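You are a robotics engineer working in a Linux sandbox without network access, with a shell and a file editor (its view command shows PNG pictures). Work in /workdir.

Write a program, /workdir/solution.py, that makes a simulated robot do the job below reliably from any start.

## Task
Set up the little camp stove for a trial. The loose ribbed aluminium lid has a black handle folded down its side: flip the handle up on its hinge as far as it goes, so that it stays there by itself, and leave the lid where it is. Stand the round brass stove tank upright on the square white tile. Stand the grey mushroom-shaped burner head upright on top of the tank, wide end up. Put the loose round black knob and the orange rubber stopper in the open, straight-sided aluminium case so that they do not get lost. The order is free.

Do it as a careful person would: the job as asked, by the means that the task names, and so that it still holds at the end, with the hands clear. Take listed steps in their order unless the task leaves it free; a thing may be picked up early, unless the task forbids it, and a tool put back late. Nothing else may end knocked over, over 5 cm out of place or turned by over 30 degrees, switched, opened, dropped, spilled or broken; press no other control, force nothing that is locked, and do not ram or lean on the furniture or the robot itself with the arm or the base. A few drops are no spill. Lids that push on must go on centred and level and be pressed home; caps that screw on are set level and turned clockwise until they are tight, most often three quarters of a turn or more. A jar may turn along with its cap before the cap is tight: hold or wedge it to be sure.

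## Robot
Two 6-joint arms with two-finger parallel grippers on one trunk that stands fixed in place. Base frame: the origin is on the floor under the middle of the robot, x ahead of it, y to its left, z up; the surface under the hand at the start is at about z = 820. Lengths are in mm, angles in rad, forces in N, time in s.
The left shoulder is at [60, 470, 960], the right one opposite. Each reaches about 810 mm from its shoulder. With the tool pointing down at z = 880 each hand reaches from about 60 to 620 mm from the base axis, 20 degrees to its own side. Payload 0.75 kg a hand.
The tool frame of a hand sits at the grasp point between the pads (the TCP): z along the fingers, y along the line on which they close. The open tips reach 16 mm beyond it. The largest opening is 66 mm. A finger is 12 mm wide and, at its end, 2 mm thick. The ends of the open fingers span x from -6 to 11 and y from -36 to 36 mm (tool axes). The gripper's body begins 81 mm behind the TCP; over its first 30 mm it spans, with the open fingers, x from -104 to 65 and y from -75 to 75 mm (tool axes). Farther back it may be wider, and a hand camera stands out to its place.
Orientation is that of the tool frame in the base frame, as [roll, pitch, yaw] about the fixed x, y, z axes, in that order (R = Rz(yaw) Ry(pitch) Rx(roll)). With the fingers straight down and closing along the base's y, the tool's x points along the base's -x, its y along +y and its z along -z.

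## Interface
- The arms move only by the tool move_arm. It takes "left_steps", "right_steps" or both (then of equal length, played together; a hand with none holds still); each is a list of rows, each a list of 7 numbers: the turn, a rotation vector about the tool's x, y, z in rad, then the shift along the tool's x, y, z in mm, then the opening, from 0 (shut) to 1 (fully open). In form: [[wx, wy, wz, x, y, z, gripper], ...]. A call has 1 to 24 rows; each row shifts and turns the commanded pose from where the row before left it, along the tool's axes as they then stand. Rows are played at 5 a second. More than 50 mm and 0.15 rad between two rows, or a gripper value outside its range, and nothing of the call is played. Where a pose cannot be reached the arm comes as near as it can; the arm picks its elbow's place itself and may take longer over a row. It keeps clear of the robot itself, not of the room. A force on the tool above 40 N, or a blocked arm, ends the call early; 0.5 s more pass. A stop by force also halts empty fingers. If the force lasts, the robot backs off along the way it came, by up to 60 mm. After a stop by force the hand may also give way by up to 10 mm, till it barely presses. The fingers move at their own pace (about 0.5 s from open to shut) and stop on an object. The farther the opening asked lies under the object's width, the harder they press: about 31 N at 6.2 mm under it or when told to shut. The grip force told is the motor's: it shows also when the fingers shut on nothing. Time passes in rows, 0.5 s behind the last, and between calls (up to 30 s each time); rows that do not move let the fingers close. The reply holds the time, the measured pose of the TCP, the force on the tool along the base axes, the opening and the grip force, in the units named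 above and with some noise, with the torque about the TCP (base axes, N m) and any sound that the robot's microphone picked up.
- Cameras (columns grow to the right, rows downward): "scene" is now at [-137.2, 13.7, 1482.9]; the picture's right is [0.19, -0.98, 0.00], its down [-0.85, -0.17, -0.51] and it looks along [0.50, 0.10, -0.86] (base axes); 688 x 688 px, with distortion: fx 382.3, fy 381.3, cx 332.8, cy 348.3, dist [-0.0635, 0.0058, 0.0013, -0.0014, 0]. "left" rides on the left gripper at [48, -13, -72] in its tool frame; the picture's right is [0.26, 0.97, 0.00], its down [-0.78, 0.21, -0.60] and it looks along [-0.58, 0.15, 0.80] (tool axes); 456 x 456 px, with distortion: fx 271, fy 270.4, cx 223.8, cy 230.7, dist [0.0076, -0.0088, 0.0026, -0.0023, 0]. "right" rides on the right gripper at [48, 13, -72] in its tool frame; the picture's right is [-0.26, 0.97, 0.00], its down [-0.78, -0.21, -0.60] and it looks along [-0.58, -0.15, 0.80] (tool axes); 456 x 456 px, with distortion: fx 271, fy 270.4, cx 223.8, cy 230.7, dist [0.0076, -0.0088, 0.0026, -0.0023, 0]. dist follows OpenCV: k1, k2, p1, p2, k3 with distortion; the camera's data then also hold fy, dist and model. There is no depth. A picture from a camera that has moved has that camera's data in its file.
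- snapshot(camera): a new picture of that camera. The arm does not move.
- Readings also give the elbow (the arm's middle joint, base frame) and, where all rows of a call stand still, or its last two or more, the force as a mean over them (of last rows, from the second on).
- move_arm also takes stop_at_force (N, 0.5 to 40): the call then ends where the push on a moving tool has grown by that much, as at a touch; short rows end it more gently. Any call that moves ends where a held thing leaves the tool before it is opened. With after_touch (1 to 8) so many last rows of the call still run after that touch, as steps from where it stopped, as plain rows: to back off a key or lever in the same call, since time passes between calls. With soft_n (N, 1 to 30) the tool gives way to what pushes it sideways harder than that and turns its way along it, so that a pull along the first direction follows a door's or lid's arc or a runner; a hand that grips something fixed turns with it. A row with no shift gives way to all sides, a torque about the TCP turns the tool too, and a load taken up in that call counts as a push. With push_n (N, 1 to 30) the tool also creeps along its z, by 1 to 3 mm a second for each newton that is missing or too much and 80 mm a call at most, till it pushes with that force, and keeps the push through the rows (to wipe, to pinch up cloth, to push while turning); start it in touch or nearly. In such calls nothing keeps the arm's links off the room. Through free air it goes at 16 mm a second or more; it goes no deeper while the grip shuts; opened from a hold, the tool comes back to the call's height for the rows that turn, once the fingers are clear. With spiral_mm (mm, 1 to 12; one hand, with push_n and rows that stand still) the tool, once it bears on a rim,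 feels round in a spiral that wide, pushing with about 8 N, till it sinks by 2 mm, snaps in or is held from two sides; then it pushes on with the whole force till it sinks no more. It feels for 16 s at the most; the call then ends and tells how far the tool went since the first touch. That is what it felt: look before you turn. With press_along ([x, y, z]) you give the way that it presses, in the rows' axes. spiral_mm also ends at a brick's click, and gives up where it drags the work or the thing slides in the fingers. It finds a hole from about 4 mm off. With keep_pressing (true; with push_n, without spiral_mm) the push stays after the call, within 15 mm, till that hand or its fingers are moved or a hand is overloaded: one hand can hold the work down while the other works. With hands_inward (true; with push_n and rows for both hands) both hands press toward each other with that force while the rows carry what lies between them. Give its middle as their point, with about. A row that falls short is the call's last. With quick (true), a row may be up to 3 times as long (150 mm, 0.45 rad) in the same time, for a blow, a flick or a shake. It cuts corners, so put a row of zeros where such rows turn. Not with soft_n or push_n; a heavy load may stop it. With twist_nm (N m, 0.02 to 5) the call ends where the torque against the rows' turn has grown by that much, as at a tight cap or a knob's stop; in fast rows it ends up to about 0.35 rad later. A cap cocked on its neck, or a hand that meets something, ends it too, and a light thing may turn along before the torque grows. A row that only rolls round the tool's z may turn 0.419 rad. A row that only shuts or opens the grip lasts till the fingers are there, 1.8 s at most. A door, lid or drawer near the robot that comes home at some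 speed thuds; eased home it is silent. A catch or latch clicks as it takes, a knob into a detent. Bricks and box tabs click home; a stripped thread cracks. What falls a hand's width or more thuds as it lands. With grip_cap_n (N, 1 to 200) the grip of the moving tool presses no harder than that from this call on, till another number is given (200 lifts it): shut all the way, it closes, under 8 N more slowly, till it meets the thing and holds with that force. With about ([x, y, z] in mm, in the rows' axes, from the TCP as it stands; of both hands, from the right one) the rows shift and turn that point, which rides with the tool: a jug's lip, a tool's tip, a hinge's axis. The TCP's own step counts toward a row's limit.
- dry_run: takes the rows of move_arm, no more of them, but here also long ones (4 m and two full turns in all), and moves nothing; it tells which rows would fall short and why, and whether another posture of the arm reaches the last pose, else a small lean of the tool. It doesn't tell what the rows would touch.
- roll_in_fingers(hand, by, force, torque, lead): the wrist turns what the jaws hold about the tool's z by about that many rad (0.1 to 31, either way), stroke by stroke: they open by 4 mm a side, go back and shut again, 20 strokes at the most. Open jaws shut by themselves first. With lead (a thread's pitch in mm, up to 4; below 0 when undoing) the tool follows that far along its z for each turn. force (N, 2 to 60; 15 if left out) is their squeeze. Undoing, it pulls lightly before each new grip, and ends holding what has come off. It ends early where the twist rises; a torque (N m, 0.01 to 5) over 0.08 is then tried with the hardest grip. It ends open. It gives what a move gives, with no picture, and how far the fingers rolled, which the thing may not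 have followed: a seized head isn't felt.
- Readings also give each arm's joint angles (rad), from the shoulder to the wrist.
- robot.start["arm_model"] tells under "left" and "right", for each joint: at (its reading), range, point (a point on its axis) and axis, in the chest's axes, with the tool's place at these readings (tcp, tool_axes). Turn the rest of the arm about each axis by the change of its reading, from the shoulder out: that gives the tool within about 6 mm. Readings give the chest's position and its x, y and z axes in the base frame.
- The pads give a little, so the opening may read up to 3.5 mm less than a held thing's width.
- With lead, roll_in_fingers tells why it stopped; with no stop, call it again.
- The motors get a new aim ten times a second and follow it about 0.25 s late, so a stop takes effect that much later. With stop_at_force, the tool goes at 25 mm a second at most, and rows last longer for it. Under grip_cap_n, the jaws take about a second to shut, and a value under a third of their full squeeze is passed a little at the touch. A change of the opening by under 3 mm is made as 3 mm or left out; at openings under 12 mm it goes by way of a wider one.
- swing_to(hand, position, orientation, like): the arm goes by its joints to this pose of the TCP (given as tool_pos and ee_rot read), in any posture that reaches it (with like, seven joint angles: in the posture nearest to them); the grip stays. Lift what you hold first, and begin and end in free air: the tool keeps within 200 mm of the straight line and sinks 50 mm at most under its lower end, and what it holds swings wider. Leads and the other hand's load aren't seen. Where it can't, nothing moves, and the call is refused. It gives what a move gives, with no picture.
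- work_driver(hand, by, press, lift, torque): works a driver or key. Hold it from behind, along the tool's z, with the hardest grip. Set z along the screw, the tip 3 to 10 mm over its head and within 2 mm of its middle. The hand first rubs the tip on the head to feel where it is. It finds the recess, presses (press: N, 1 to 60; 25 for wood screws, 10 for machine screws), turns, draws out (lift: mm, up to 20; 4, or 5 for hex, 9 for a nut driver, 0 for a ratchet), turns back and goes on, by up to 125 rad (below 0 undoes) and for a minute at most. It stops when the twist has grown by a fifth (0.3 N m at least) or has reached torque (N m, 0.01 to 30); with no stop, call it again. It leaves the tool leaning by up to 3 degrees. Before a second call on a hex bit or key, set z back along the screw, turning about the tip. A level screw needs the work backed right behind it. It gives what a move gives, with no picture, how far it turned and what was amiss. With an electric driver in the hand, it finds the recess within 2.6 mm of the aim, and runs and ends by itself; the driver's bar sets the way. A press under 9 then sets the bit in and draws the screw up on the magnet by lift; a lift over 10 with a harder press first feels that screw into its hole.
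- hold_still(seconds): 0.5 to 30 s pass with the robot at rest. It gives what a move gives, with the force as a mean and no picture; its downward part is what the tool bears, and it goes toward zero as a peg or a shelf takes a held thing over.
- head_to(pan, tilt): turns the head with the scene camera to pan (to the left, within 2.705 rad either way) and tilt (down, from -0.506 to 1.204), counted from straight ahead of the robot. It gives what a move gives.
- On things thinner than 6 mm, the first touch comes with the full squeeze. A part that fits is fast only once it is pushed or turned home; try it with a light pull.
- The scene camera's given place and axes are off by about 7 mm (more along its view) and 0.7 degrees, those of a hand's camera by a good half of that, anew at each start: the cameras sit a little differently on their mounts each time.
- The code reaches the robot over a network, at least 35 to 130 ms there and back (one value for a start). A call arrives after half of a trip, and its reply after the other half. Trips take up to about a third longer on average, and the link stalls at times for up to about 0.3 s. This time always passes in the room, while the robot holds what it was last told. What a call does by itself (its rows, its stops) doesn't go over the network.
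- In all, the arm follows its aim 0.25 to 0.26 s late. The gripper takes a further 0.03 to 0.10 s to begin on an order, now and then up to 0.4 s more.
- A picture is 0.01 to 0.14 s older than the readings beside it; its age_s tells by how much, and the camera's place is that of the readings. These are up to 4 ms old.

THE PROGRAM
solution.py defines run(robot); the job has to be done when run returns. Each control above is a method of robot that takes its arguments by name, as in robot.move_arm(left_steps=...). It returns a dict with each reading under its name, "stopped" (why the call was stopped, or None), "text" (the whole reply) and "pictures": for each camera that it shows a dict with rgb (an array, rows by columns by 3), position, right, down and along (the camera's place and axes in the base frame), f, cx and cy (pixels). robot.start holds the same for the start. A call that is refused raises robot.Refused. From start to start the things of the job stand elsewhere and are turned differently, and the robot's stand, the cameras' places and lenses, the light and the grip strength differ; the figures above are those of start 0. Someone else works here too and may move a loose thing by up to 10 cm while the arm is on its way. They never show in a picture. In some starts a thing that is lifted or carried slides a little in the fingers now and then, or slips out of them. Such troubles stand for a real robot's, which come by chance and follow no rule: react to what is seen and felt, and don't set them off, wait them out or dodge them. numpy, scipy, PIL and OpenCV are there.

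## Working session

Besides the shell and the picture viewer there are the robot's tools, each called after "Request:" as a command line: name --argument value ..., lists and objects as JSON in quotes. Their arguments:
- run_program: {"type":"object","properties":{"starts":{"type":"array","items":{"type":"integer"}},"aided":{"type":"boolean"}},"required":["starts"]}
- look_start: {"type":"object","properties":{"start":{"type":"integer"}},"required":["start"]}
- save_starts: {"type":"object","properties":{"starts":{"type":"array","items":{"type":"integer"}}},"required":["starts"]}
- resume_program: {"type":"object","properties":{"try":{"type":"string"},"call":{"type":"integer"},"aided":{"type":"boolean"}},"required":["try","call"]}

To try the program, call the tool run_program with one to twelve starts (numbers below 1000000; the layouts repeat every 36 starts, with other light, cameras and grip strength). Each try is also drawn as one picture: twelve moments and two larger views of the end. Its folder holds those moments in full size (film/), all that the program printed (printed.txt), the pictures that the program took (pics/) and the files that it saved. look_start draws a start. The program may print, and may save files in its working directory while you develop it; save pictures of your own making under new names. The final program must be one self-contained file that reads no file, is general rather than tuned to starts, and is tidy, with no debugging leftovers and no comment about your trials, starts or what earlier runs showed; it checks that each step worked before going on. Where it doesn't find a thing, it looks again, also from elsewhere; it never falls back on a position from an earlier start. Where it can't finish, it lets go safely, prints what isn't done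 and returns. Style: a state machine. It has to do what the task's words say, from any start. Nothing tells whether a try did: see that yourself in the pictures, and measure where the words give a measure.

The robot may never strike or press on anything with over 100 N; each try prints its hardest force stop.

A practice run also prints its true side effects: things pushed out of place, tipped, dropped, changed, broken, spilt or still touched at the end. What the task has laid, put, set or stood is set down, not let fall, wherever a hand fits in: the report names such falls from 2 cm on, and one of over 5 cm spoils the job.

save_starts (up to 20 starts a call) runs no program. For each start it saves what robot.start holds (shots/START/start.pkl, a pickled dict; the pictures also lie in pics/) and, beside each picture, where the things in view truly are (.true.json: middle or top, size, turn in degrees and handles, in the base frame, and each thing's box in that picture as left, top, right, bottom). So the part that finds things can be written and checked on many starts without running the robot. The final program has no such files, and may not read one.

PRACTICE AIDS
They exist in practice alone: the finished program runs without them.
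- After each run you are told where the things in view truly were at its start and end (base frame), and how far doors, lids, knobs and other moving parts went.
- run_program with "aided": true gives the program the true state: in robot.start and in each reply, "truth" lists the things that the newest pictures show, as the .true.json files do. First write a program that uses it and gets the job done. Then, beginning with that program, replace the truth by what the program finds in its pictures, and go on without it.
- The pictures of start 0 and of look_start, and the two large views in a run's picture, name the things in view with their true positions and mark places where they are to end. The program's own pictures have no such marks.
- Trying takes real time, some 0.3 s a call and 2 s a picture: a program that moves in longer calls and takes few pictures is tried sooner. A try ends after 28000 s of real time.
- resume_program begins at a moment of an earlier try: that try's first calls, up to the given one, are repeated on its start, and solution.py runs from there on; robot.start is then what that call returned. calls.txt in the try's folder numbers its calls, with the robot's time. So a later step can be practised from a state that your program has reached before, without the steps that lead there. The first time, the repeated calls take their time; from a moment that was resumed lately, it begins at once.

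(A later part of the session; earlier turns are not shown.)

```bash
cd /workdir && ls -la . src dev tmp runs | head -120 && wc -l src/*.py && cat build.py
```

```text
.:
total 124
drwxr-xr-x 10 agent agent  4096 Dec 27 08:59 .
drwxr-xr-x 22 root  root   4096 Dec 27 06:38 ..
-rw-r--r--  1 agent agent   515 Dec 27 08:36 build.py
drwxr-xr-x  2 agent agent  4096 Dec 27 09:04 dev
drwxr-xr-x  2 agent agent  4096 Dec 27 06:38 pics
drwxr-xr-x 24 agent agent  4096 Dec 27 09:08 runs
drwxr-xr-x 38 agent agent  4096 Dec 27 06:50 shots
-rw-r--r--  1 agent agent 80306 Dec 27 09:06 solution.py
drwxr-xr-x  2 agent agent  4096 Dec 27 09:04 src
drwxr-xr-x  2 agent agent  4096 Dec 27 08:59 src_v1
drwxr-xr-x  3 agent agent  4096 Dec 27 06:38 start0
drwxr-xr-x  2 agent agent  4096 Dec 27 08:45 tmp

dev:
total 136
drwxr-xr-x  2 agent agent 4096 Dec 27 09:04 .
drwxr-xr-x 10 agent agent 4096 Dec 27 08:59 ..
-rw-r--r--  1 agent agent 4311 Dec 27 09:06 devtail.py
-rw-r--r--  1 agent agent 2320 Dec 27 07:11 ds.py
-rw-r--r--  1 agent agent 1457 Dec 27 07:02 k0.py
-rw-r--r--  1 agent agent 1249 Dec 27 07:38 lib.py
-rw-r--r--  1 agent agent 6181 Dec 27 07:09 mounts.pkl
-rw-r--r--  1 agent agent  964 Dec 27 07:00 t1.py
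-rw-r--r--  1 agent agent 2626 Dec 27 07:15 t10.py
-rw-r--r--  1 agent agent 1240 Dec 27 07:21 t11.py
-rw-r--r--  1 agent agent  673 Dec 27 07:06 t2.py
-rw-r--r--  1 agent agent 1198 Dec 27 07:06 t3.py
-rw-r--r--  1 agent agent 1723 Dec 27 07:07 t4.py
-rw-r--r--  1 agent agent 3849 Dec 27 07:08 t5.py
-rw-r--r--  1 agent agent 1826 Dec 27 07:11 t6.py
-rw-r--r--  1 agent agent 1551 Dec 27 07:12 t7.py
-rw-r--r--  1 agent agent 2298 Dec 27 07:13 t8.py
-rw-r--r--  1 agent agent 1701 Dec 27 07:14 t9.py
-rw-r--r--  1 agent agent  754 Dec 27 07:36 u1.py
-rw-r--r--  1 agent agent  725 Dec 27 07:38 u2.py
-rw-r--r--  1 agent agent 1060 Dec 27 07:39 u3.py
-rw-r--r--  1 agent agent 1782 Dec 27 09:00 u4.py
-rw-r--r--  1 agent agent 1090 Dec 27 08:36 u5.py
-rw-r--r--  1 agent agent 1688 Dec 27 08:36 u6.py
-rw-r--r--  1 agent agent 1700 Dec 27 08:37 u7.py
-rw-r--r--  1 agent agent  983 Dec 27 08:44 u8.py
-rw-r--r--  1 agent agent  935 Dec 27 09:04 u9.py
-rw-r--r--  1 agent agent 8554 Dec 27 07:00 v0.py
-rw-r--r--  1 agent agent 1553 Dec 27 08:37 x1.py
-rw-r--r--  1 agent agent 2292 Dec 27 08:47 x2.py

runs:
total 96
drwxr-xr-x 24 agent agent 4096 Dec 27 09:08 .
drwxr-xr-x 10 agent agent 4096 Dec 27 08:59 ..
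drwxr-xr-x  4 agent agent 4096 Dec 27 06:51 003_start0
drwxr-xr-x  4 agent agent 4096 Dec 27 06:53 004_start0
drwxr-xr-x  4 agent agent 4096 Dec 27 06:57 005_start0
drwxr-xr-x  4 agent agent 4096 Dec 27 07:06 006_start0
drwxr-xr-x  4 agent agent 4096 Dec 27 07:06 006_start1
drwxr-xr-x  4 agent agent 4096 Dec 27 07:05 006_start2
drwxr-xr-x  4 agent agent 4096 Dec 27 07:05 006_start4
drwxr-xr-x  4 agent agent 4096 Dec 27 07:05 006_start7
drwxr-xr-x  4 agent agent 4096 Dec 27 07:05 006_start9
drwxr-xr-x  4 agent agent 4096 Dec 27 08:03 007_start0
drwxr-xr-x  4 agent agent 4096 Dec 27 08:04 007_start1
drwxr-xr-x  4 agent agent 4096 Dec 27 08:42 008_start8
drwxr-xr-x  4 agent agent 4096 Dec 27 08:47 009_start10
drwxr-xr-x  4 agent agent 4096 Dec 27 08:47 009_start33
drwxr-xr-x  4 agent agent 4096 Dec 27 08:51 010_start10
drwxr-xr-x  4 agent agent 4096 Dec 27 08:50 010_start33
drwxr-xr-x  4 agent agent 4096 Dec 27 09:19 011_start0
drwxr-xr-x  4 agent agent 4096 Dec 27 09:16 011_start1
drwxr-xr-x  4 agent agent 4096 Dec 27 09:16 011_start12
drwxr-xr-x  4 agent agent 4096 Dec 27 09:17 011_start18
drwxr-xr-x  4 agent agent 4096 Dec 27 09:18 011_start6
drwxr-xr-x  4 agent agent 4096 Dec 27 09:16 011_start9

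src:
total 92
drwxr-xr-x  2 agent agent  4096 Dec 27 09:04 .
drwxr-xr-x 10 agent agent  4096 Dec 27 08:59 ..
-rw-r--r--  1 agent agent 15695 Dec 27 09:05 a_shapes.py
-rw-r--r--  1 agent agent 10033 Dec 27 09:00 b_picture.py
-rw-r--r--  1 agent agent 11652 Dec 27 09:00 c_arm.py
-rw-r--r--  1 agent agent 11521 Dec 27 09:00 d_world.py
-rw-r--r--  1 agent agent 12728 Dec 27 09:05 e_plans.py
-rw-r--r--  1 agent agent 14195 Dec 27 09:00 f_job.py

tmp:
total 26684
drwxr-xr-x  2 agent agent    4096 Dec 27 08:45 .
drwxr-xr-x 10 agent agent    4096 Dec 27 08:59 ..
-rw-r--r--  1 agent agent 1951489 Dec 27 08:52 a.png
-rw-r--r--  1 agent agent  899217 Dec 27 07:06 b.png
-rw-r--r--  1 agent agent 2486648 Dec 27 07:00 f00.png
-rw-r--r--  1 agent agent 1302734 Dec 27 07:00 f01.png
-rw-r--r--  1 agent agent 1200891 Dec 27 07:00 f02.png
-rw-r--r--  1 agent agent 1299601 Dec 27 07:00 f03.png
-rw-r--r--  1 agent agent 1295146 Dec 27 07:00 f04.png
-rw-r--r--  1 agent agent 1268466 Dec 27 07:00 f05.png
-rw-r--r--  1 agent agent 1319899 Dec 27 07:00 f06.png
-rw-r--r--  1 agent agent 1361918 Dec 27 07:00 f07.png
-rw-r--r--  1 agent agent 1297008 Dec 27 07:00 f08.png
-rw-r--r--  1 agent agent 1313104 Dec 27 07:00 f09.png
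-rw-r--r--  1 agent agent 1297114 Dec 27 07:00 f10.png
-rw-r--r--  1 agent agent 1068604 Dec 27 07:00 f11.png
-rw-r--r--  1 agent agent 1049941 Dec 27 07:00 f12.png
-rw-r--r--  1 agent agent 1075308 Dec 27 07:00 f13.png
-rw-r--r--  1 agent agent 1057827 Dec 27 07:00 f14.png
-rw-r--r--  1 agent agent 1064887 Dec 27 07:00 f15.png
-rw-r--r--  1 agent agent 1119569 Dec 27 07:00 f16.png
-rw-r--r--  1 agent agent 2525671 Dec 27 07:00 f17.png
-rw-r--r--  1 agent agent     507 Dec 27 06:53 mont.py
-rw-r--r--  1 agent agent     964 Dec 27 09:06 o1.txt
-rw-r--r--  1 agent agent     999 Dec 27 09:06 o2.txt
-rw-r--r--  1 agent agent     739 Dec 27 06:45 tab.py
  372 src/a_shapes.py
  182 src/b_picture.py
  237 src/c_arm.py
  223 src/d_world.py
  230 src/e_plans.py
  333 src/f_job.py
 1577 total
import glob,sys,re
src=''.join(open(f).read() for f in sorted(glob.glob('/workdir/src/*.py')))
if 'final' not in sys.argv:
    states=re.findall(r'^    def (\w+)\(self\):',src[src.index('# ---- states'):],re.M)
    states=[x for x in states if not x.endswith('_pose')]
    src+=open('/workdir/dev/devtail.py').read().replace('STATES_',repr(states))
    for extra in sys.argv[1:]: src+=open(extra).read()
open('/workdir/solution.py','w').write(src); compile(src,'solution.py','exec'); print(src.count('\n'),'lines')
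```

```bash
cd /workdir && cat src/a_shapes.py src/b_picture.py
```

```text
"""Set up the camp stove: tank on the tile, burner head on the tank, knob and stopper in the
case, and the lid's handle flipped over to its stop.

Things are found by fitting their outlines to the pictures. One Kalman filter holds their places
together with the errors of the arms' joints and of the scene camera, so every look tells both
where the things are and where the fingers truly are. A state machine (Job) does the work.
Lengths are in mm, angles in rad.
"""
from collections import Counter, namedtuple
from functools import cached_property

import cv2
import numpy as np
from scipy.spatial.transform import Rotation

TABLE = 820.0
UP = np.array([0.0, 0.0, 1.0])
DOWN = np.diag([-1.0, 1.0, -1.0])


# ---------------------------------------------------------------- geometry

def turn(vector):
    return Rotation.from_rotvec(vector).as_matrix()


def turn_of(matrix):
    return Rotation.from_matrix(matrix).as_rotvec()


def squared_up(matrix):
    u, _, vt = np.linalg.svd(matrix)
    return u @ vt


def norm(v):
    return np.linalg.norm(v, axis=-1)


def unit(v):
    return v / (norm(v)[..., None] + 1e-9)


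def wrapped(angle):
    return (angle + np.pi) % (2 * np.pi) - np.pi


def bearing(v):
    return np.arctan2(v[..., 1], v[..., 0])


def grid(*axes):
    return np.stack(np.meshgrid(*axes, indexing="ij"), -1).reshape(-1, len(axes))


class Pose:
    """A place p with axes R (as columns)."""

    def __init__(self, p, R=np.eye(3)):
        self.p, self.R = np.array(p, float), R

    def __matmul__(self, other):
        return Pose(self.out(other.p), self.R @ other.R)

    def out(self, points):
        return points @ self.R.T + self.p

    def into(self, points):
        return (points - self.p) @ self.R

    def inverse(self):
        return Pose(-self.p @ self.R, self.R.T)

    def shifted(self, by):
        return Pose(self.p + by, self.R)

    def nudged(self, six):
        """Shifted by six[:3] and turned about its own place by six[3:]."""
        return Pose(self.p + six[:3], turn(six[3:]) @ self.R)


def nudge_rows(points, gains, pivot):
    """How measures with these gains at these points change as a pose at the pivot is nudged."""
    return np.c_[gains, np.cross(points - pivot, gains)]


def hand_axes(yaw, lean=0.0, side=0.0):
    """Fingers down, leaning along the yaw's direction and to its side; takes arrays as well."""
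    yaw, lean, side = np.broadcast_arrays(yaw, lean, side)
    return turn(yaw[..., None] * UP) @ turn(np.stack([side, -lean, 0 * yaw], -1)) @ DOWN


def hand_yaw(axes):
    m = axes @ DOWN
    return np.arctan2(m[..., 1, 0] - m[..., 0, 1], m[..., 0, 0] + m[..., 1, 1])


def hand_angles(axes):
    """The inverse of hand_axes."""
    yaw = hand_yaw(axes)
    side, back, _ = turn_of(turn(-yaw * UP) @ axes @ DOWN)
    return np.array([yaw, -back, side])


def carried(points, places, axes):
    """The points of a body at each of many poses."""
    return points @ axes.swapaxes(-1, -2) + places[..., None, :]


def over(value, limit):
    return np.maximum(value - limit, 0)


def minimise(cost, low, high, count=300, rounds=10):
    """An evolutionary search in a box; cost takes many samples at once. Returns (cost, sample)."""
    random = np.random.default_rng(0)
    low, high = np.array(low, float), np.array(high, float)
    samples = random.uniform(low, high, (4 * count, len(low)))
    costs = np.concatenate([cost(part) for part in np.split(samples, 4)])
    for jitter in 0.05 * 0.7 ** np.arange(rounds):
        best = np.argsort(costs)[:count // 10]
        a, b, c = samples[random.choice(best, (3, count))]
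        fresh = a + random.uniform(0, 0.8, (count, 1)) * (b - c)
        fresh = np.clip(fresh + jitter * (high - low) * random.normal(size=a.shape), low, high)
        samples, costs = np.r_[samples[best], fresh], np.r_[costs[best], cost(fresh)]
    return costs.min(), samples[costs.argmin()]


# ---------------------------------------------------------------- shapes

class Turned:
    """A round body, given by its profile of (radius, height) points and by how far the real one
    strays from that. The origin is its middle."""

    def __init__(self, profile, rough=0.2):
        profile, self.rough = np.array(profile, float), rough
        self.radius, self.height = profile.max(0)
        self.profile = profile - [0, self.height / 2]
        self.steps = np.diff(self.profile, axis=0)
        slopes = np.unwrap(np.arctan2(-self.steps[:, 0], self.steps[:, 1]))
        bends = np.append(np.diff(slopes), 0.0)
        samples, self.creases = [], []
        for start, step, slope, bend in zip(self.profile, self.steps, slopes, bends):
            for t in np.linspace(0, 1, 2 + int(norm(step) / 1.5)):
                samples.append([*(start + t * step), slope, t < 1 or bend > -0.3])
            if abs(bend) > 0.6:
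                self.creases.append((*(start + step), slope, slope + bend))
        self.samples = np.array(samples)
        self.normals = np.c_[np.cos(slopes), np.sin(slopes)]
        self.around = np.linspace(0, 2 * np.pi, int(np.clip(3 * self.radius, 48, 120)) + 1)
        sides = self.samples[abs(np.cos(self.samples[:, 2])) > 0.2][:, :2]
        picks = sides[np.linspace(0, len(sides) - 1, 40).astype(int)] * [0.7, 0.9]
        spiral = 2.4 * np.arange(len(picks))
        self.core = np.c_[picks[:, 0] * np.cos(spiral), picks[:, 0] * np.sin(spiral), picks[:, 1]]

    def contour(self, eye):
        """Points of the silhouette and the creases as seen from the eye, with their normals."""
        angle = self.around
        towards = eye[0] * np.cos(angle) + eye[1] * np.sin(angle)
        r, z, slope, convex = self.samples.T
        facing = (np.cos(slope)[:, None] * (towards - r[:, None])
                  + (np.sin(slope) * (eye[2] - z))[:, None])
        i, j = np.nonzero((facing[:-1] * facing[1:] < 0) & (convex[:-1, None] > 0))
        t = facing[i, j] / (facing[i, j] - facing[i + 1, j])
        between = self.samples[i, :3] + t[:, None] * (self.samples[i + 1, :3] - self.samples[i, :3])
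        rings = [np.c_[between, angle[j], towards[j]]]
        for ring_r, ring_z, before, after in self.creases:
            seen = np.ones(len(angle), bool)
            for side in (before, after):
                seen &= np.cos(side) * (towards - ring_r) + np.sin(side) * (eye[2] - ring_z) > 0
            ring = np.tile([ring_r, ring_z, (before + after) / 2], (seen.sum(), 1))
            rings.append(np.c_[ring, angle[seen], towards[seen]])
        rings = np.concatenate(rings)
        grazing = np.arctan2(rings[:, 0] - rings[:, 4], eye[2] - rings[:, 1])
        rings[:, 2] = grazing + np.pi * (np.cos(grazing - rings[:, 2]) < 0)
        i, j = np.nonzero(facing[:, :-1] * facing[:, 1:] < 0)
        t = facing[i, j] / (facing[i, j] - facing[i, j + 1])
        flanks = np.c_[self.samples[i, :3], angle[j] + t * angle[1]]
        r, z, slope, angle = np.concatenate([rings[:, :4], flanks]).T
        radial = np.c_[np.cos(angle), np.sin(angle)]
        return np.c_[radial * r[:, None], z], np.c_[radial * np.cos(slope)[:, None], np.sin(slope)]

    def off_profile(self, r, z):
        """Distances to each piece of the profile; r and z end in an axis for the pieces."""
        dr, dz = r - self.profile[:-1, 0], z - self.profile[:-1, 1]
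        sr, sz = self.steps.T
        t = np.clip((dr * sr + dz * sz) / (sr * sr + sz * sz), 0, 1)
        return np.hypot(dr - t * sr, dz - t * sz)

    def hides(self, points, eye):
        """Whether the body lies between each point and the eye."""
        p, ray = points[:, None], unit(eye - points)[:, None]
        a, b = self.normals.T
        level = (self.normals * self.profile[:-1]).sum(1) - b * p[..., 2]
        rise = b * ray[..., 2]
        qa = a * a * (ray[..., :2] ** 2).sum(-1) - rise ** 2
        qb = a * a * (ray[..., :2] * p[..., :2]).sum(-1) + level * rise
        qc = a * a * (p[..., :2] ** 2).sum(-1) - level ** 2
        root = np.sqrt(np.maximum(qb * qb - qa * qc, 0))
        hidden = np.zeros(len(points), bool)
        for sign in (-1, 1):
            t = (sign * root - qb) / np.where(abs(qa) < 1e-9, 1e-9, qa)
            hit = p + t[..., None] * ray
            on = self.off_profile(norm(hit[..., :2]), hit[..., 2]) < 0.01
            hidden |= (on & (t > 1.5) & (t < norm(eye - points)[:, None])).any(1)
        return hidden

    def middle_height(self, tilt):
        """How high the middle is when the body rests with its axis tilted so far."""
        return (self.profile @ [abs(np.sin(tilt)), -np.cos(tilt)]).max(0)

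    @cached_property
    def skin(self):
        """Points round the wide parts of the body."""
        r, z = self.profile[self.profile[:, 0] > 0.6 * self.radius].T
        angle = np.arange(16)[:, None] * np.pi / 8
        return np.stack([r * np.cos(angle), r * np.sin(angle), z + 0 * angle], -1).reshape(-1, 3)


class Lid(Turned):
    """The lid with its strap handle, which is hinged at the rim on the +x side and whose hooked
    end lies over the top while it is folded."""
    HINGE = np.array([57.4, 0.0, 4.0])
    HOOK = np.array([-16.4, 0.0, 54.5])  # the middle of the hooked end, from the hinge
    HALF_WIDTH = 6.0
    STOP = np.pi / 2

    def __init__(self, profile):
        super().__init__(profile)
        self.opened = 0.0
        bend = np.linspace(0, np.pi / 2, 7)
        x = np.r_[np.full(14, 58.3), 47.3 + 11 * np.cos(bend), np.linspace(44.5, 34.5, 5)]
        z = np.r_[np.linspace(7, 45, 14), 48.3 + 11 * np.sin(bend), np.full(5, 59.3)]
        spine = np.c_[x, 0 * x, z] - self.HINGE
        along, across = unit(np.gradient(spine, axis=0)), np.array([0.0, 1.0, 0.0])
        tip = spine[-1] + np.linspace(-4, 4, 8)[:, None] * across
        self.strap = np.r_[spine + self.HALF_WIDTH * across, spine - self.HALF_WIDTH * across, tip]
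        self.outwards = np.repeat([across, -across, along[-1]], [len(spine), len(spine), len(tip)], 0)
        self.tangents = np.r_[along, along, np.tile(across, (len(tip), 1))]

    def hinge(self, opened):
        """The strap's frame in the lid's."""
        return Pose(self.HINGE - UP * self.height / 2, turn([0, opened, 0]))


class Tile:
    """A square slab. The origin is its middle."""
    rough = 0.2

    def __init__(self, side, height):
        self.half, self.height, self.radius = side / 2, height, side / np.sqrt(2)
        spread = np.linspace(-0.8, 0.8, 6) * self.half
        self.core = grid(spread, spread, [height / 2])

    def contour(self, eye):
        edge = grid([self.half], np.linspace(-0.94, 0.94, 24) * self.half, [self.height / 2])
        sides = turn(np.outer(np.arange(4) * np.pi / 2, UP))
        points = np.concatenate([edge @ side.T for side in sides])
        return points, unit(np.cross(np.repeat(sides[:, :, 1], len(edge), 0), eye - points))

    def hides(self, points, eye):
        return np.zeros(len(points), bool)

    def middle_height(self, tilt):
        return self.height / 2


Hold = namedtuple("Hold", "height depth width")
Seat = namedtuple("Seat", "radius height")


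class Thing:
    """A thing of the job. It rests at a pose, or is held at a pose (grip) in a hand's frame.
    colour: ranges of brightness, redness and yellowness, as log ratios to the bench.
    hold:   at which height of it the pads bear, how far behind their tips, and its width there.
    seat:   where other things can rest on it or in it.
    yaws, toppled: the turns that look different, and the tilts at which it may lie."""

    def __init__(self, name, shape, colour, hold=None, seat=None, yaws=(0.0,), toppled=()):
        self.name, self.shape, self.colour = name, shape, np.array(colour)
        self.hold, self.seat, self.yaws, self.toppled = hold, seat, yaws, toppled
        self.pose = self.holder = self.grip = None
        self.missing, self.dropped = True, False

    @property
    def tilt(self):
        return np.arccos(np.clip(self.pose.R[2, 2], -1, 1))

    @property
    def upright(self):
        return self.tilt < 0.3

    @property
    def fallen(self):
        """Whether it has to be stood up again; in the case a thing may lie as it likes."""
        return not self.upright and GOALS.get(self.name) != "case"

    @property
    def lying(self):
        return abs(self.pose.R[2, 2]) < 0.7

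    @property
    def base(self):
        return self.pose.p[2] - self.shape.middle_height(self.tilt)

    @property
    def top(self):
        return self.pose.p[2] + self.shape.middle_height(np.pi - self.tilt)

    @property
    def floor(self):
        return self.base + self.seat.height

    def resting(self, xy, floor, yaw=0.0, tilt=0.0):
        place = [xy[0], xy[1], floor + self.shape.middle_height(tilt)]
        return Pose(place, turn(UP * yaw) @ turn([0, tilt, 0]))

    def settled(self, floor):
        """How it comes to rest on a floor when it is let go as it is now."""
        tilt = min((0.0, *self.toppled), key=lambda tilt: abs(tilt - self.tilt))
        return self.resting(self.pose.p, floor, bearing(self.pose.R[:, 2]), tilt)

    def apart(self, other):
        return norm(self.pose.p[:2] - other.pose.p[:2])

    def distance(self, points):
        """Signed distance of each point from the cylinder round the thing."""
        local = self.pose.into(points)
        out = np.hypot(local[..., 0], local[..., 1]) - self.shape.radius
        up = abs(local[..., 2]) - self.shape.height / 2
        return np.where((out > 0) & (up > 0), np.hypot(out, up), np.maximum(out, up))

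    def rests_on(self, other):
        return bool(other is not self and other.seat and self.apart(other) < other.seat.radius
                    and abs(self.base - other.floor) < 2)

    def inside(self, other):
        return self.apart(other) < other.seat.radius and self.top < other.top


BORE = 47.5  # the radius within which the fingers move freely in the case
GOALS = {"tank": "tile", "knob": "case", "stopper": "case", "head": "tank"}


def make_things():
    """The things of the job by name, those that are easiest to tell first."""
    tank = Turned([(0, 0), (29.2, 0), (30.9, 1.5), (30.9, 39), (30.1, 42), (28.6, 44.6),
                   (26.1, 46.9), (18, 51.5), (7, 55.8), (7, 66), (0, 66)])
    head = Turned([(0, 0), (19.8, 0), (19.8, 4), (7.1, 7.2), (7.1, 36), (23.8, 36), (23.9, 46),
                   (16, 48.3), (8, 49.6), (0, 50)])
    knob = Turned([(0, 0), (18.3, 0), (18.4, 8), (17.7, 12), (17.4, 15), (4.5, 18), (0, 18)], 0.7)
    stopper = Turned([(0, 0), (13.4, 0), (11, 25.7), (0, 25.7)])
    case = Turned([(0, 0), (52.2, 0), (52.4, 75), (51.2, 75), (51.2, 1.5), (0, 1.5)])
    lid = Lid([(0, 0), (55.6, 0), (55.6, 3), (54.3, 4), (54.1, 44), (53.9, 48.6), (51.8, 52.8),
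               (47.8, 55.3), (43, 56), (0, 56.6)])
    things = [
        Thing("tile", Tile(90, 6), [(0.7, 2), (-0.2, 0.08), (-0.2, 0.08)],
              seat=Seat(45, 6), yaws=np.arange(18) * np.pi / 36),
        Thing("tank", tank, [(-2, 2), (0.08, 0.32), (0.35, 1.2)],
              hold=Hold(27, 6, 61.8), seat=Seat(7, 66), toppled=(1.571,)),
        Thing("lid", lid, [(-0.3, 1.1), (-0.12, -0.03), (-0.1, -0.01)], seat=Seat(45, 56.3)),
        Thing("case", case, [(-0.5, 0.9), (-0.12, -0.03), (-0.1, -0.01)], seat=Seat(40, 4)),
        Thing("stopper", stopper, [(-2, 2), (0.38, 0.9), (0.15, 0.6)],
              hold=Hold(15, 4, 24.6), toppled=(1.664, np.pi)),
        Thing("knob", knob, [(-1.6, -0.35), (-0.09, 0.0), (-0.22, -0.07)],
              hold=Hold(12.5, 3, 36.4), seat=Seat(10, 18), toppled=(1.571, np.pi)),
        Thing("head", head, [(-0.9, 0.9), (-0.03, 0.04), (0.045, 0.16)],
              hold=Hold(38, 12, 47.7), toppled=(1.46, np.pi)),
    ]
    return {thing.name: thing for thing in things}


# ---------------------------------------------------------------- pictures

Edges = namedtuple("Edges", "points gains offsets weights matched")


class Picture:
    """An undistorted picture with its camera's pose; masked pixels show the robot itself."""

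    def __init__(self, data):
        self.focal = np.array([data["f"], data.get("fy", data["f"])], float)
        self.centre = np.array([data["cx"], data["cy"]], float)
        lens = np.r_[np.c_[np.diag(self.focal), self.centre], [UP]]
        self.rgb = cv2.undistort(data["rgb"], lens, np.array(data.get("dist", [0.0] * 5), float))
        axes = np.stack([data["right"], data["down"], data["along"]], 1)
        self.told = self.pose = Pose(data["position"], squared_up(axes))
        self.tones = cv2.GaussianBlur(16 * np.sqrt(self.rgb.astype(np.float32) + 4), (0, 0), 0.7)
        self.size = np.array(self.rgb.shape[1::-1])
        self.mask = np.ones(self.rgb.shape[:2], np.uint8)
        self.mask[5:-5, 5:-5] = 0

    def pixels(self, local):
        """Pixels of points in the camera's frame; those behind it land outside the picture."""
        depth = local[..., 2:]
        return np.where(depth > 5, local[..., :2] / np.maximum(depth, 5) * self.focal + self.centre, -9)

    def project(self, points):
        return self.pixels(self.pose.into(points))

    def index(self, pixels):
        cell = np.clip(pixels + 0.5, 0, self.size - 1).astype(int)
        return cell[..., 1], cell[..., 0]

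    def shows(self, points):
        return self.mask[self.index(self.project(points))] == 0

    def mask_hull(self, local):
        corners = np.round(self.pixels(local[local[:, 2] > 5])).astype(np.int32)
        hull = cv2.convexHull(corners)
        cv2.fillConvexPoly(self.mask, hull, 1)
        cv2.polylines(self.mask, [hull], True, 1, 7)

    def mask_balls(self, points, radii):
        local = self.pose.into(points)
        for pixel, depth, radius in zip(self.pixels(local), local[:, 2], radii):
            if depth > 2 * radius:
                centre = tuple(int(v) for v in pixel)
                cv2.circle(self.mask, centre, int(radius * self.focal[0] / depth) + 2, 1, -1)

    def directions(self, normals):
        return unit((normals @ self.pose.R)[..., :2])

    def edges(self, points, normals, spread, rough=0.0):
        """Finds the picture's edge nearest to each contour point, along its normal. The gains
        tell how many pixels the point moves along that normal for a shift in space."""
        local, across = self.pose.into(points), self.directions(normals)
        pixels, along = self.pixels(local), across[:, ::-1] * [-1, 1]
        slack = rough * self.focal[0] / max(np.median(local[:, 2]), 40)
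        spread = np.hypot(spread, slack)
        reach = max(3.0, 2.5 * spread) + 0.5
        steps = np.arange(-reach, reach + 0.01, 0.5)
        profile = 0
        for side in (-1.5, 0, 1.5):
            at = (pixels + side * along)[:, None] + steps[:, None] * across[:, None]
            profile = profile + cv2.remap(self.tones, at.astype(np.float32), None, cv2.INTER_LINEAR,
                                          borderMode=cv2.BORDER_REPLICATE) / 3
        slope = norm(profile[:, 2:] - profile[:, :-2])
        before, here, after = slope[:, :-2], slope[:, 1:-1], slope[:, 2:]
        peak = (here >= before) & (here > after)
        offset = steps[2:-2] + peak * 0.25 * (before - after) / np.minimum(before - 2 * here + after, -1e-6)
        strength = peak * here ** 2 / (here ** 2 + 36)
        likely = strength ** 1.5 * np.exp(-0.5 * (offset / spread) ** 2)
        best = np.arange(len(points)), likely.argmax(1)
        weights = likely[best] ** 2 / (likely.sum(1) + 0.05) / (likely[best] + 0.1)
        gains = np.c_[across, -(across * local[:, :2]).sum(1) / local[:, 2]] * self.focal[0] / local[:, 2:]
        matched = (abs(offset[best]) < np.hypot(1.3, 1.3 * slack)) & (strength[best] > 0.3)
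        return Edges(points, gains @ self.pose.R.T, offset[best], 0.3 * weights / spread ** 2, matched)

    def darker_inside(self, points, normals, apart):
        """From -1 to 1, how clearly the picture is darker inside a contour than outside it."""
        pixels, across = self.project(points), apart * self.directions(normals)
        outside, inside = (cv2.remap(self.tones, (pixels + side).astype(np.float32), None, cv2.INTER_LINEAR,
                                     borderMode=cv2.BORDER_REPLICATE).mean(-1) for side in (across, -across))
        return (outside - inside) / (abs(outside - inside) + 12)

    @cached_property
    def edge_maps(self):
        """For eight directions, how clearly an edge runs across that direction at each pixel."""
        gx, gy = (cv2.Sobel(self.tones, cv2.CV_32F, *order) / 8 for order in ((1, 0), (0, 1)))
        xx, yy, xy = (gx * gx).sum(2), (gy * gy).sum(2), (gx * gy).sum(2)
        maps = [((xx - yy) * np.cos(twice) + 2 * xy * np.sin(twice)) / (xx + yy + 25)
                for twice in np.arange(8) * np.pi / 4]
        return np.array([cv2.GaussianBlur(m, (0, 0), 1.3) * (self.mask == 0) for m in maps])

    def edge_score(self, pixels, normals):
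        across = self.directions(normals)
        bins = np.round(np.arctan2(across[:, 1], across[:, 0]) * 8 / np.pi).astype(int) % 8
        return self.edge_maps[(bins, *self.index(pixels))].mean(-1)

    @cached_property
    def colours(self):
        """Brightness, redness and yellowness of each pixel, relative to the bench."""
        logs = np.log(cv2.GaussianBlur(self.rgb.astype(np.float32), (0, 0), 1.0) + 6)
        red, green, blue = np.moveaxis(logs, 2, 0)
        colours = np.dstack([green, red - green, green - blue])
        bench = grid(np.arange(240, 560, 5), np.arange(-400, 450, 5), [TABLE])
        seen = colours[self.index(self.project(bench[self.shows(bench)]))]
        return colours - np.median(seen if len(seen) > 50 else colours[self.mask == 0], 0)

    def likeness(self, thing):
        """How well each pixel has the thing's colour, from 0 to 1."""
        low, high = thing.colour.T.astype(np.float32)
        outside = np.maximum(np.maximum(low - self.colours, self.colours - high), 0)
        return np.exp(-((outside / np.float32([0.15, 0.025, 0.025])) ** 2).sum(2)) * (self.mask == 0)

    def outline(self, thing, pose, others=(), spacing=2.5):
        """The visible contour of a thing at a pose: points, normals, and the share that shows."""
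        eye = pose.into(self.pose.p)
        local, normals = thing.shape.contour(eye)
        keep = ~thing.shape.hides(local + 0.2 * normals, eye)
        points, normals = pose.out(local[keep]), normals[keep] @ pose.R.T
        shown = self.shows(points)
        for other in others:
            if other is not thing and shown.any():
                seen_from = other.pose.into(self.pose.p)
                shown[shown] = ~other.shape.hides(other.pose.into(points[shown]), seen_from)
        points, normals = points[shown], normals[shown]
        _, first = np.unique(np.floor(self.project(points) / spacing) @ [1, 4096], return_index=True)
        return points[first], normals[first], shown.mean() if len(shown) else 0.0

    def fit(self, thing, pose, spread):
        """Fits one thing's pose by its outline. Returns it, and the share that lies on edges."""
        support = [0.0]

        def measure(change, reach):
            points, normals, _ = self.outline(thing, pose.nudged(change))
            if len(points) > 8:
                edges = self.edges(points, normals, reach, thing.shape.rough)
                support.append(edges.matched.mean())
                yield nudge_rows(points, edges.gains, pose.p), edges

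        change, _ = refine(np.diag(spread) ** 2, measure, (5, 3, 2, 1.3, 1, 1))
        return pose.nudged(change), support[-1]

    def search(self, thing, places, floor, stances):
        """Good matches of a thing among places (x, y) and stances (yaw, tilt): (score, pose) each."""
        middles = np.c_[places, np.full(len(places), floor + thing.shape.height / 2)]
        shown = self.shows(middles)
        if not shown.any():
            return
        likeness, distance = self.likeness(thing), np.median(norm(middles[shown] - self.pose.p))
        nearby = cv2.blur(likeness, (max(3, int(thing.shape.radius * self.focal[0] / distance)),) * 2)
        places = places[shown & (nearby[self.index(self.project(middles))] > 0.2)]
        cells = np.floor(places / (0.2 * distance)) @ [1, 4096]
        for cell in np.unique(cells):
            group = places[cells == cell]
            shifts = np.c_[group - group.mean(0), np.zeros(len(group))][:, None]
            for yaw, tilt in stances:
                pose = thing.resting(group.mean(0), floor, yaw, tilt)
                eye = pose.into(self.pose.p)
                points, normals = thing.shape.contour(eye)
                keep = np.flatnonzero(~thing.shape.hides(points + 0.2 * normals, eye))
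                keep = keep[np.linspace(0, len(keep) - 1, 70).astype(int)]
                pixels = self.project(pose.out(points[keep]) + shifts)
                colour = likeness[self.index(self.project(pose.out(thing.shape.core) + shifts))].mean(1)
                scores = self.edge_score(pixels, normals[keep] @ pose.R.T) * (0.3 + 0.7 * colour)
                yield scores.max(), pose.shifted(shifts[scores.argmax(), 0])


def refine(cov, measure, spreads, start=None):
    """An iterated Kalman update from edges that are sought ever nearer to the outline.
    measure(change, spread) gives pairs of Jacobian rows and Edges. Returns change and cov."""
    prior = np.linalg.inv(cov)
    change = np.zeros(len(cov)) if start is None else start
    for spread in spreads:
        information, pull = prior.copy(), -prior @ change
        for rows, edges in measure(change, spread):
            information += rows.T @ (rows * edges.weights[:, None])
            pull += rows.T @ (edges.weights * edges.offsets)
        change = change + np.linalg.solve(information, pull)
    return change, np.linalg.inv(information)
```

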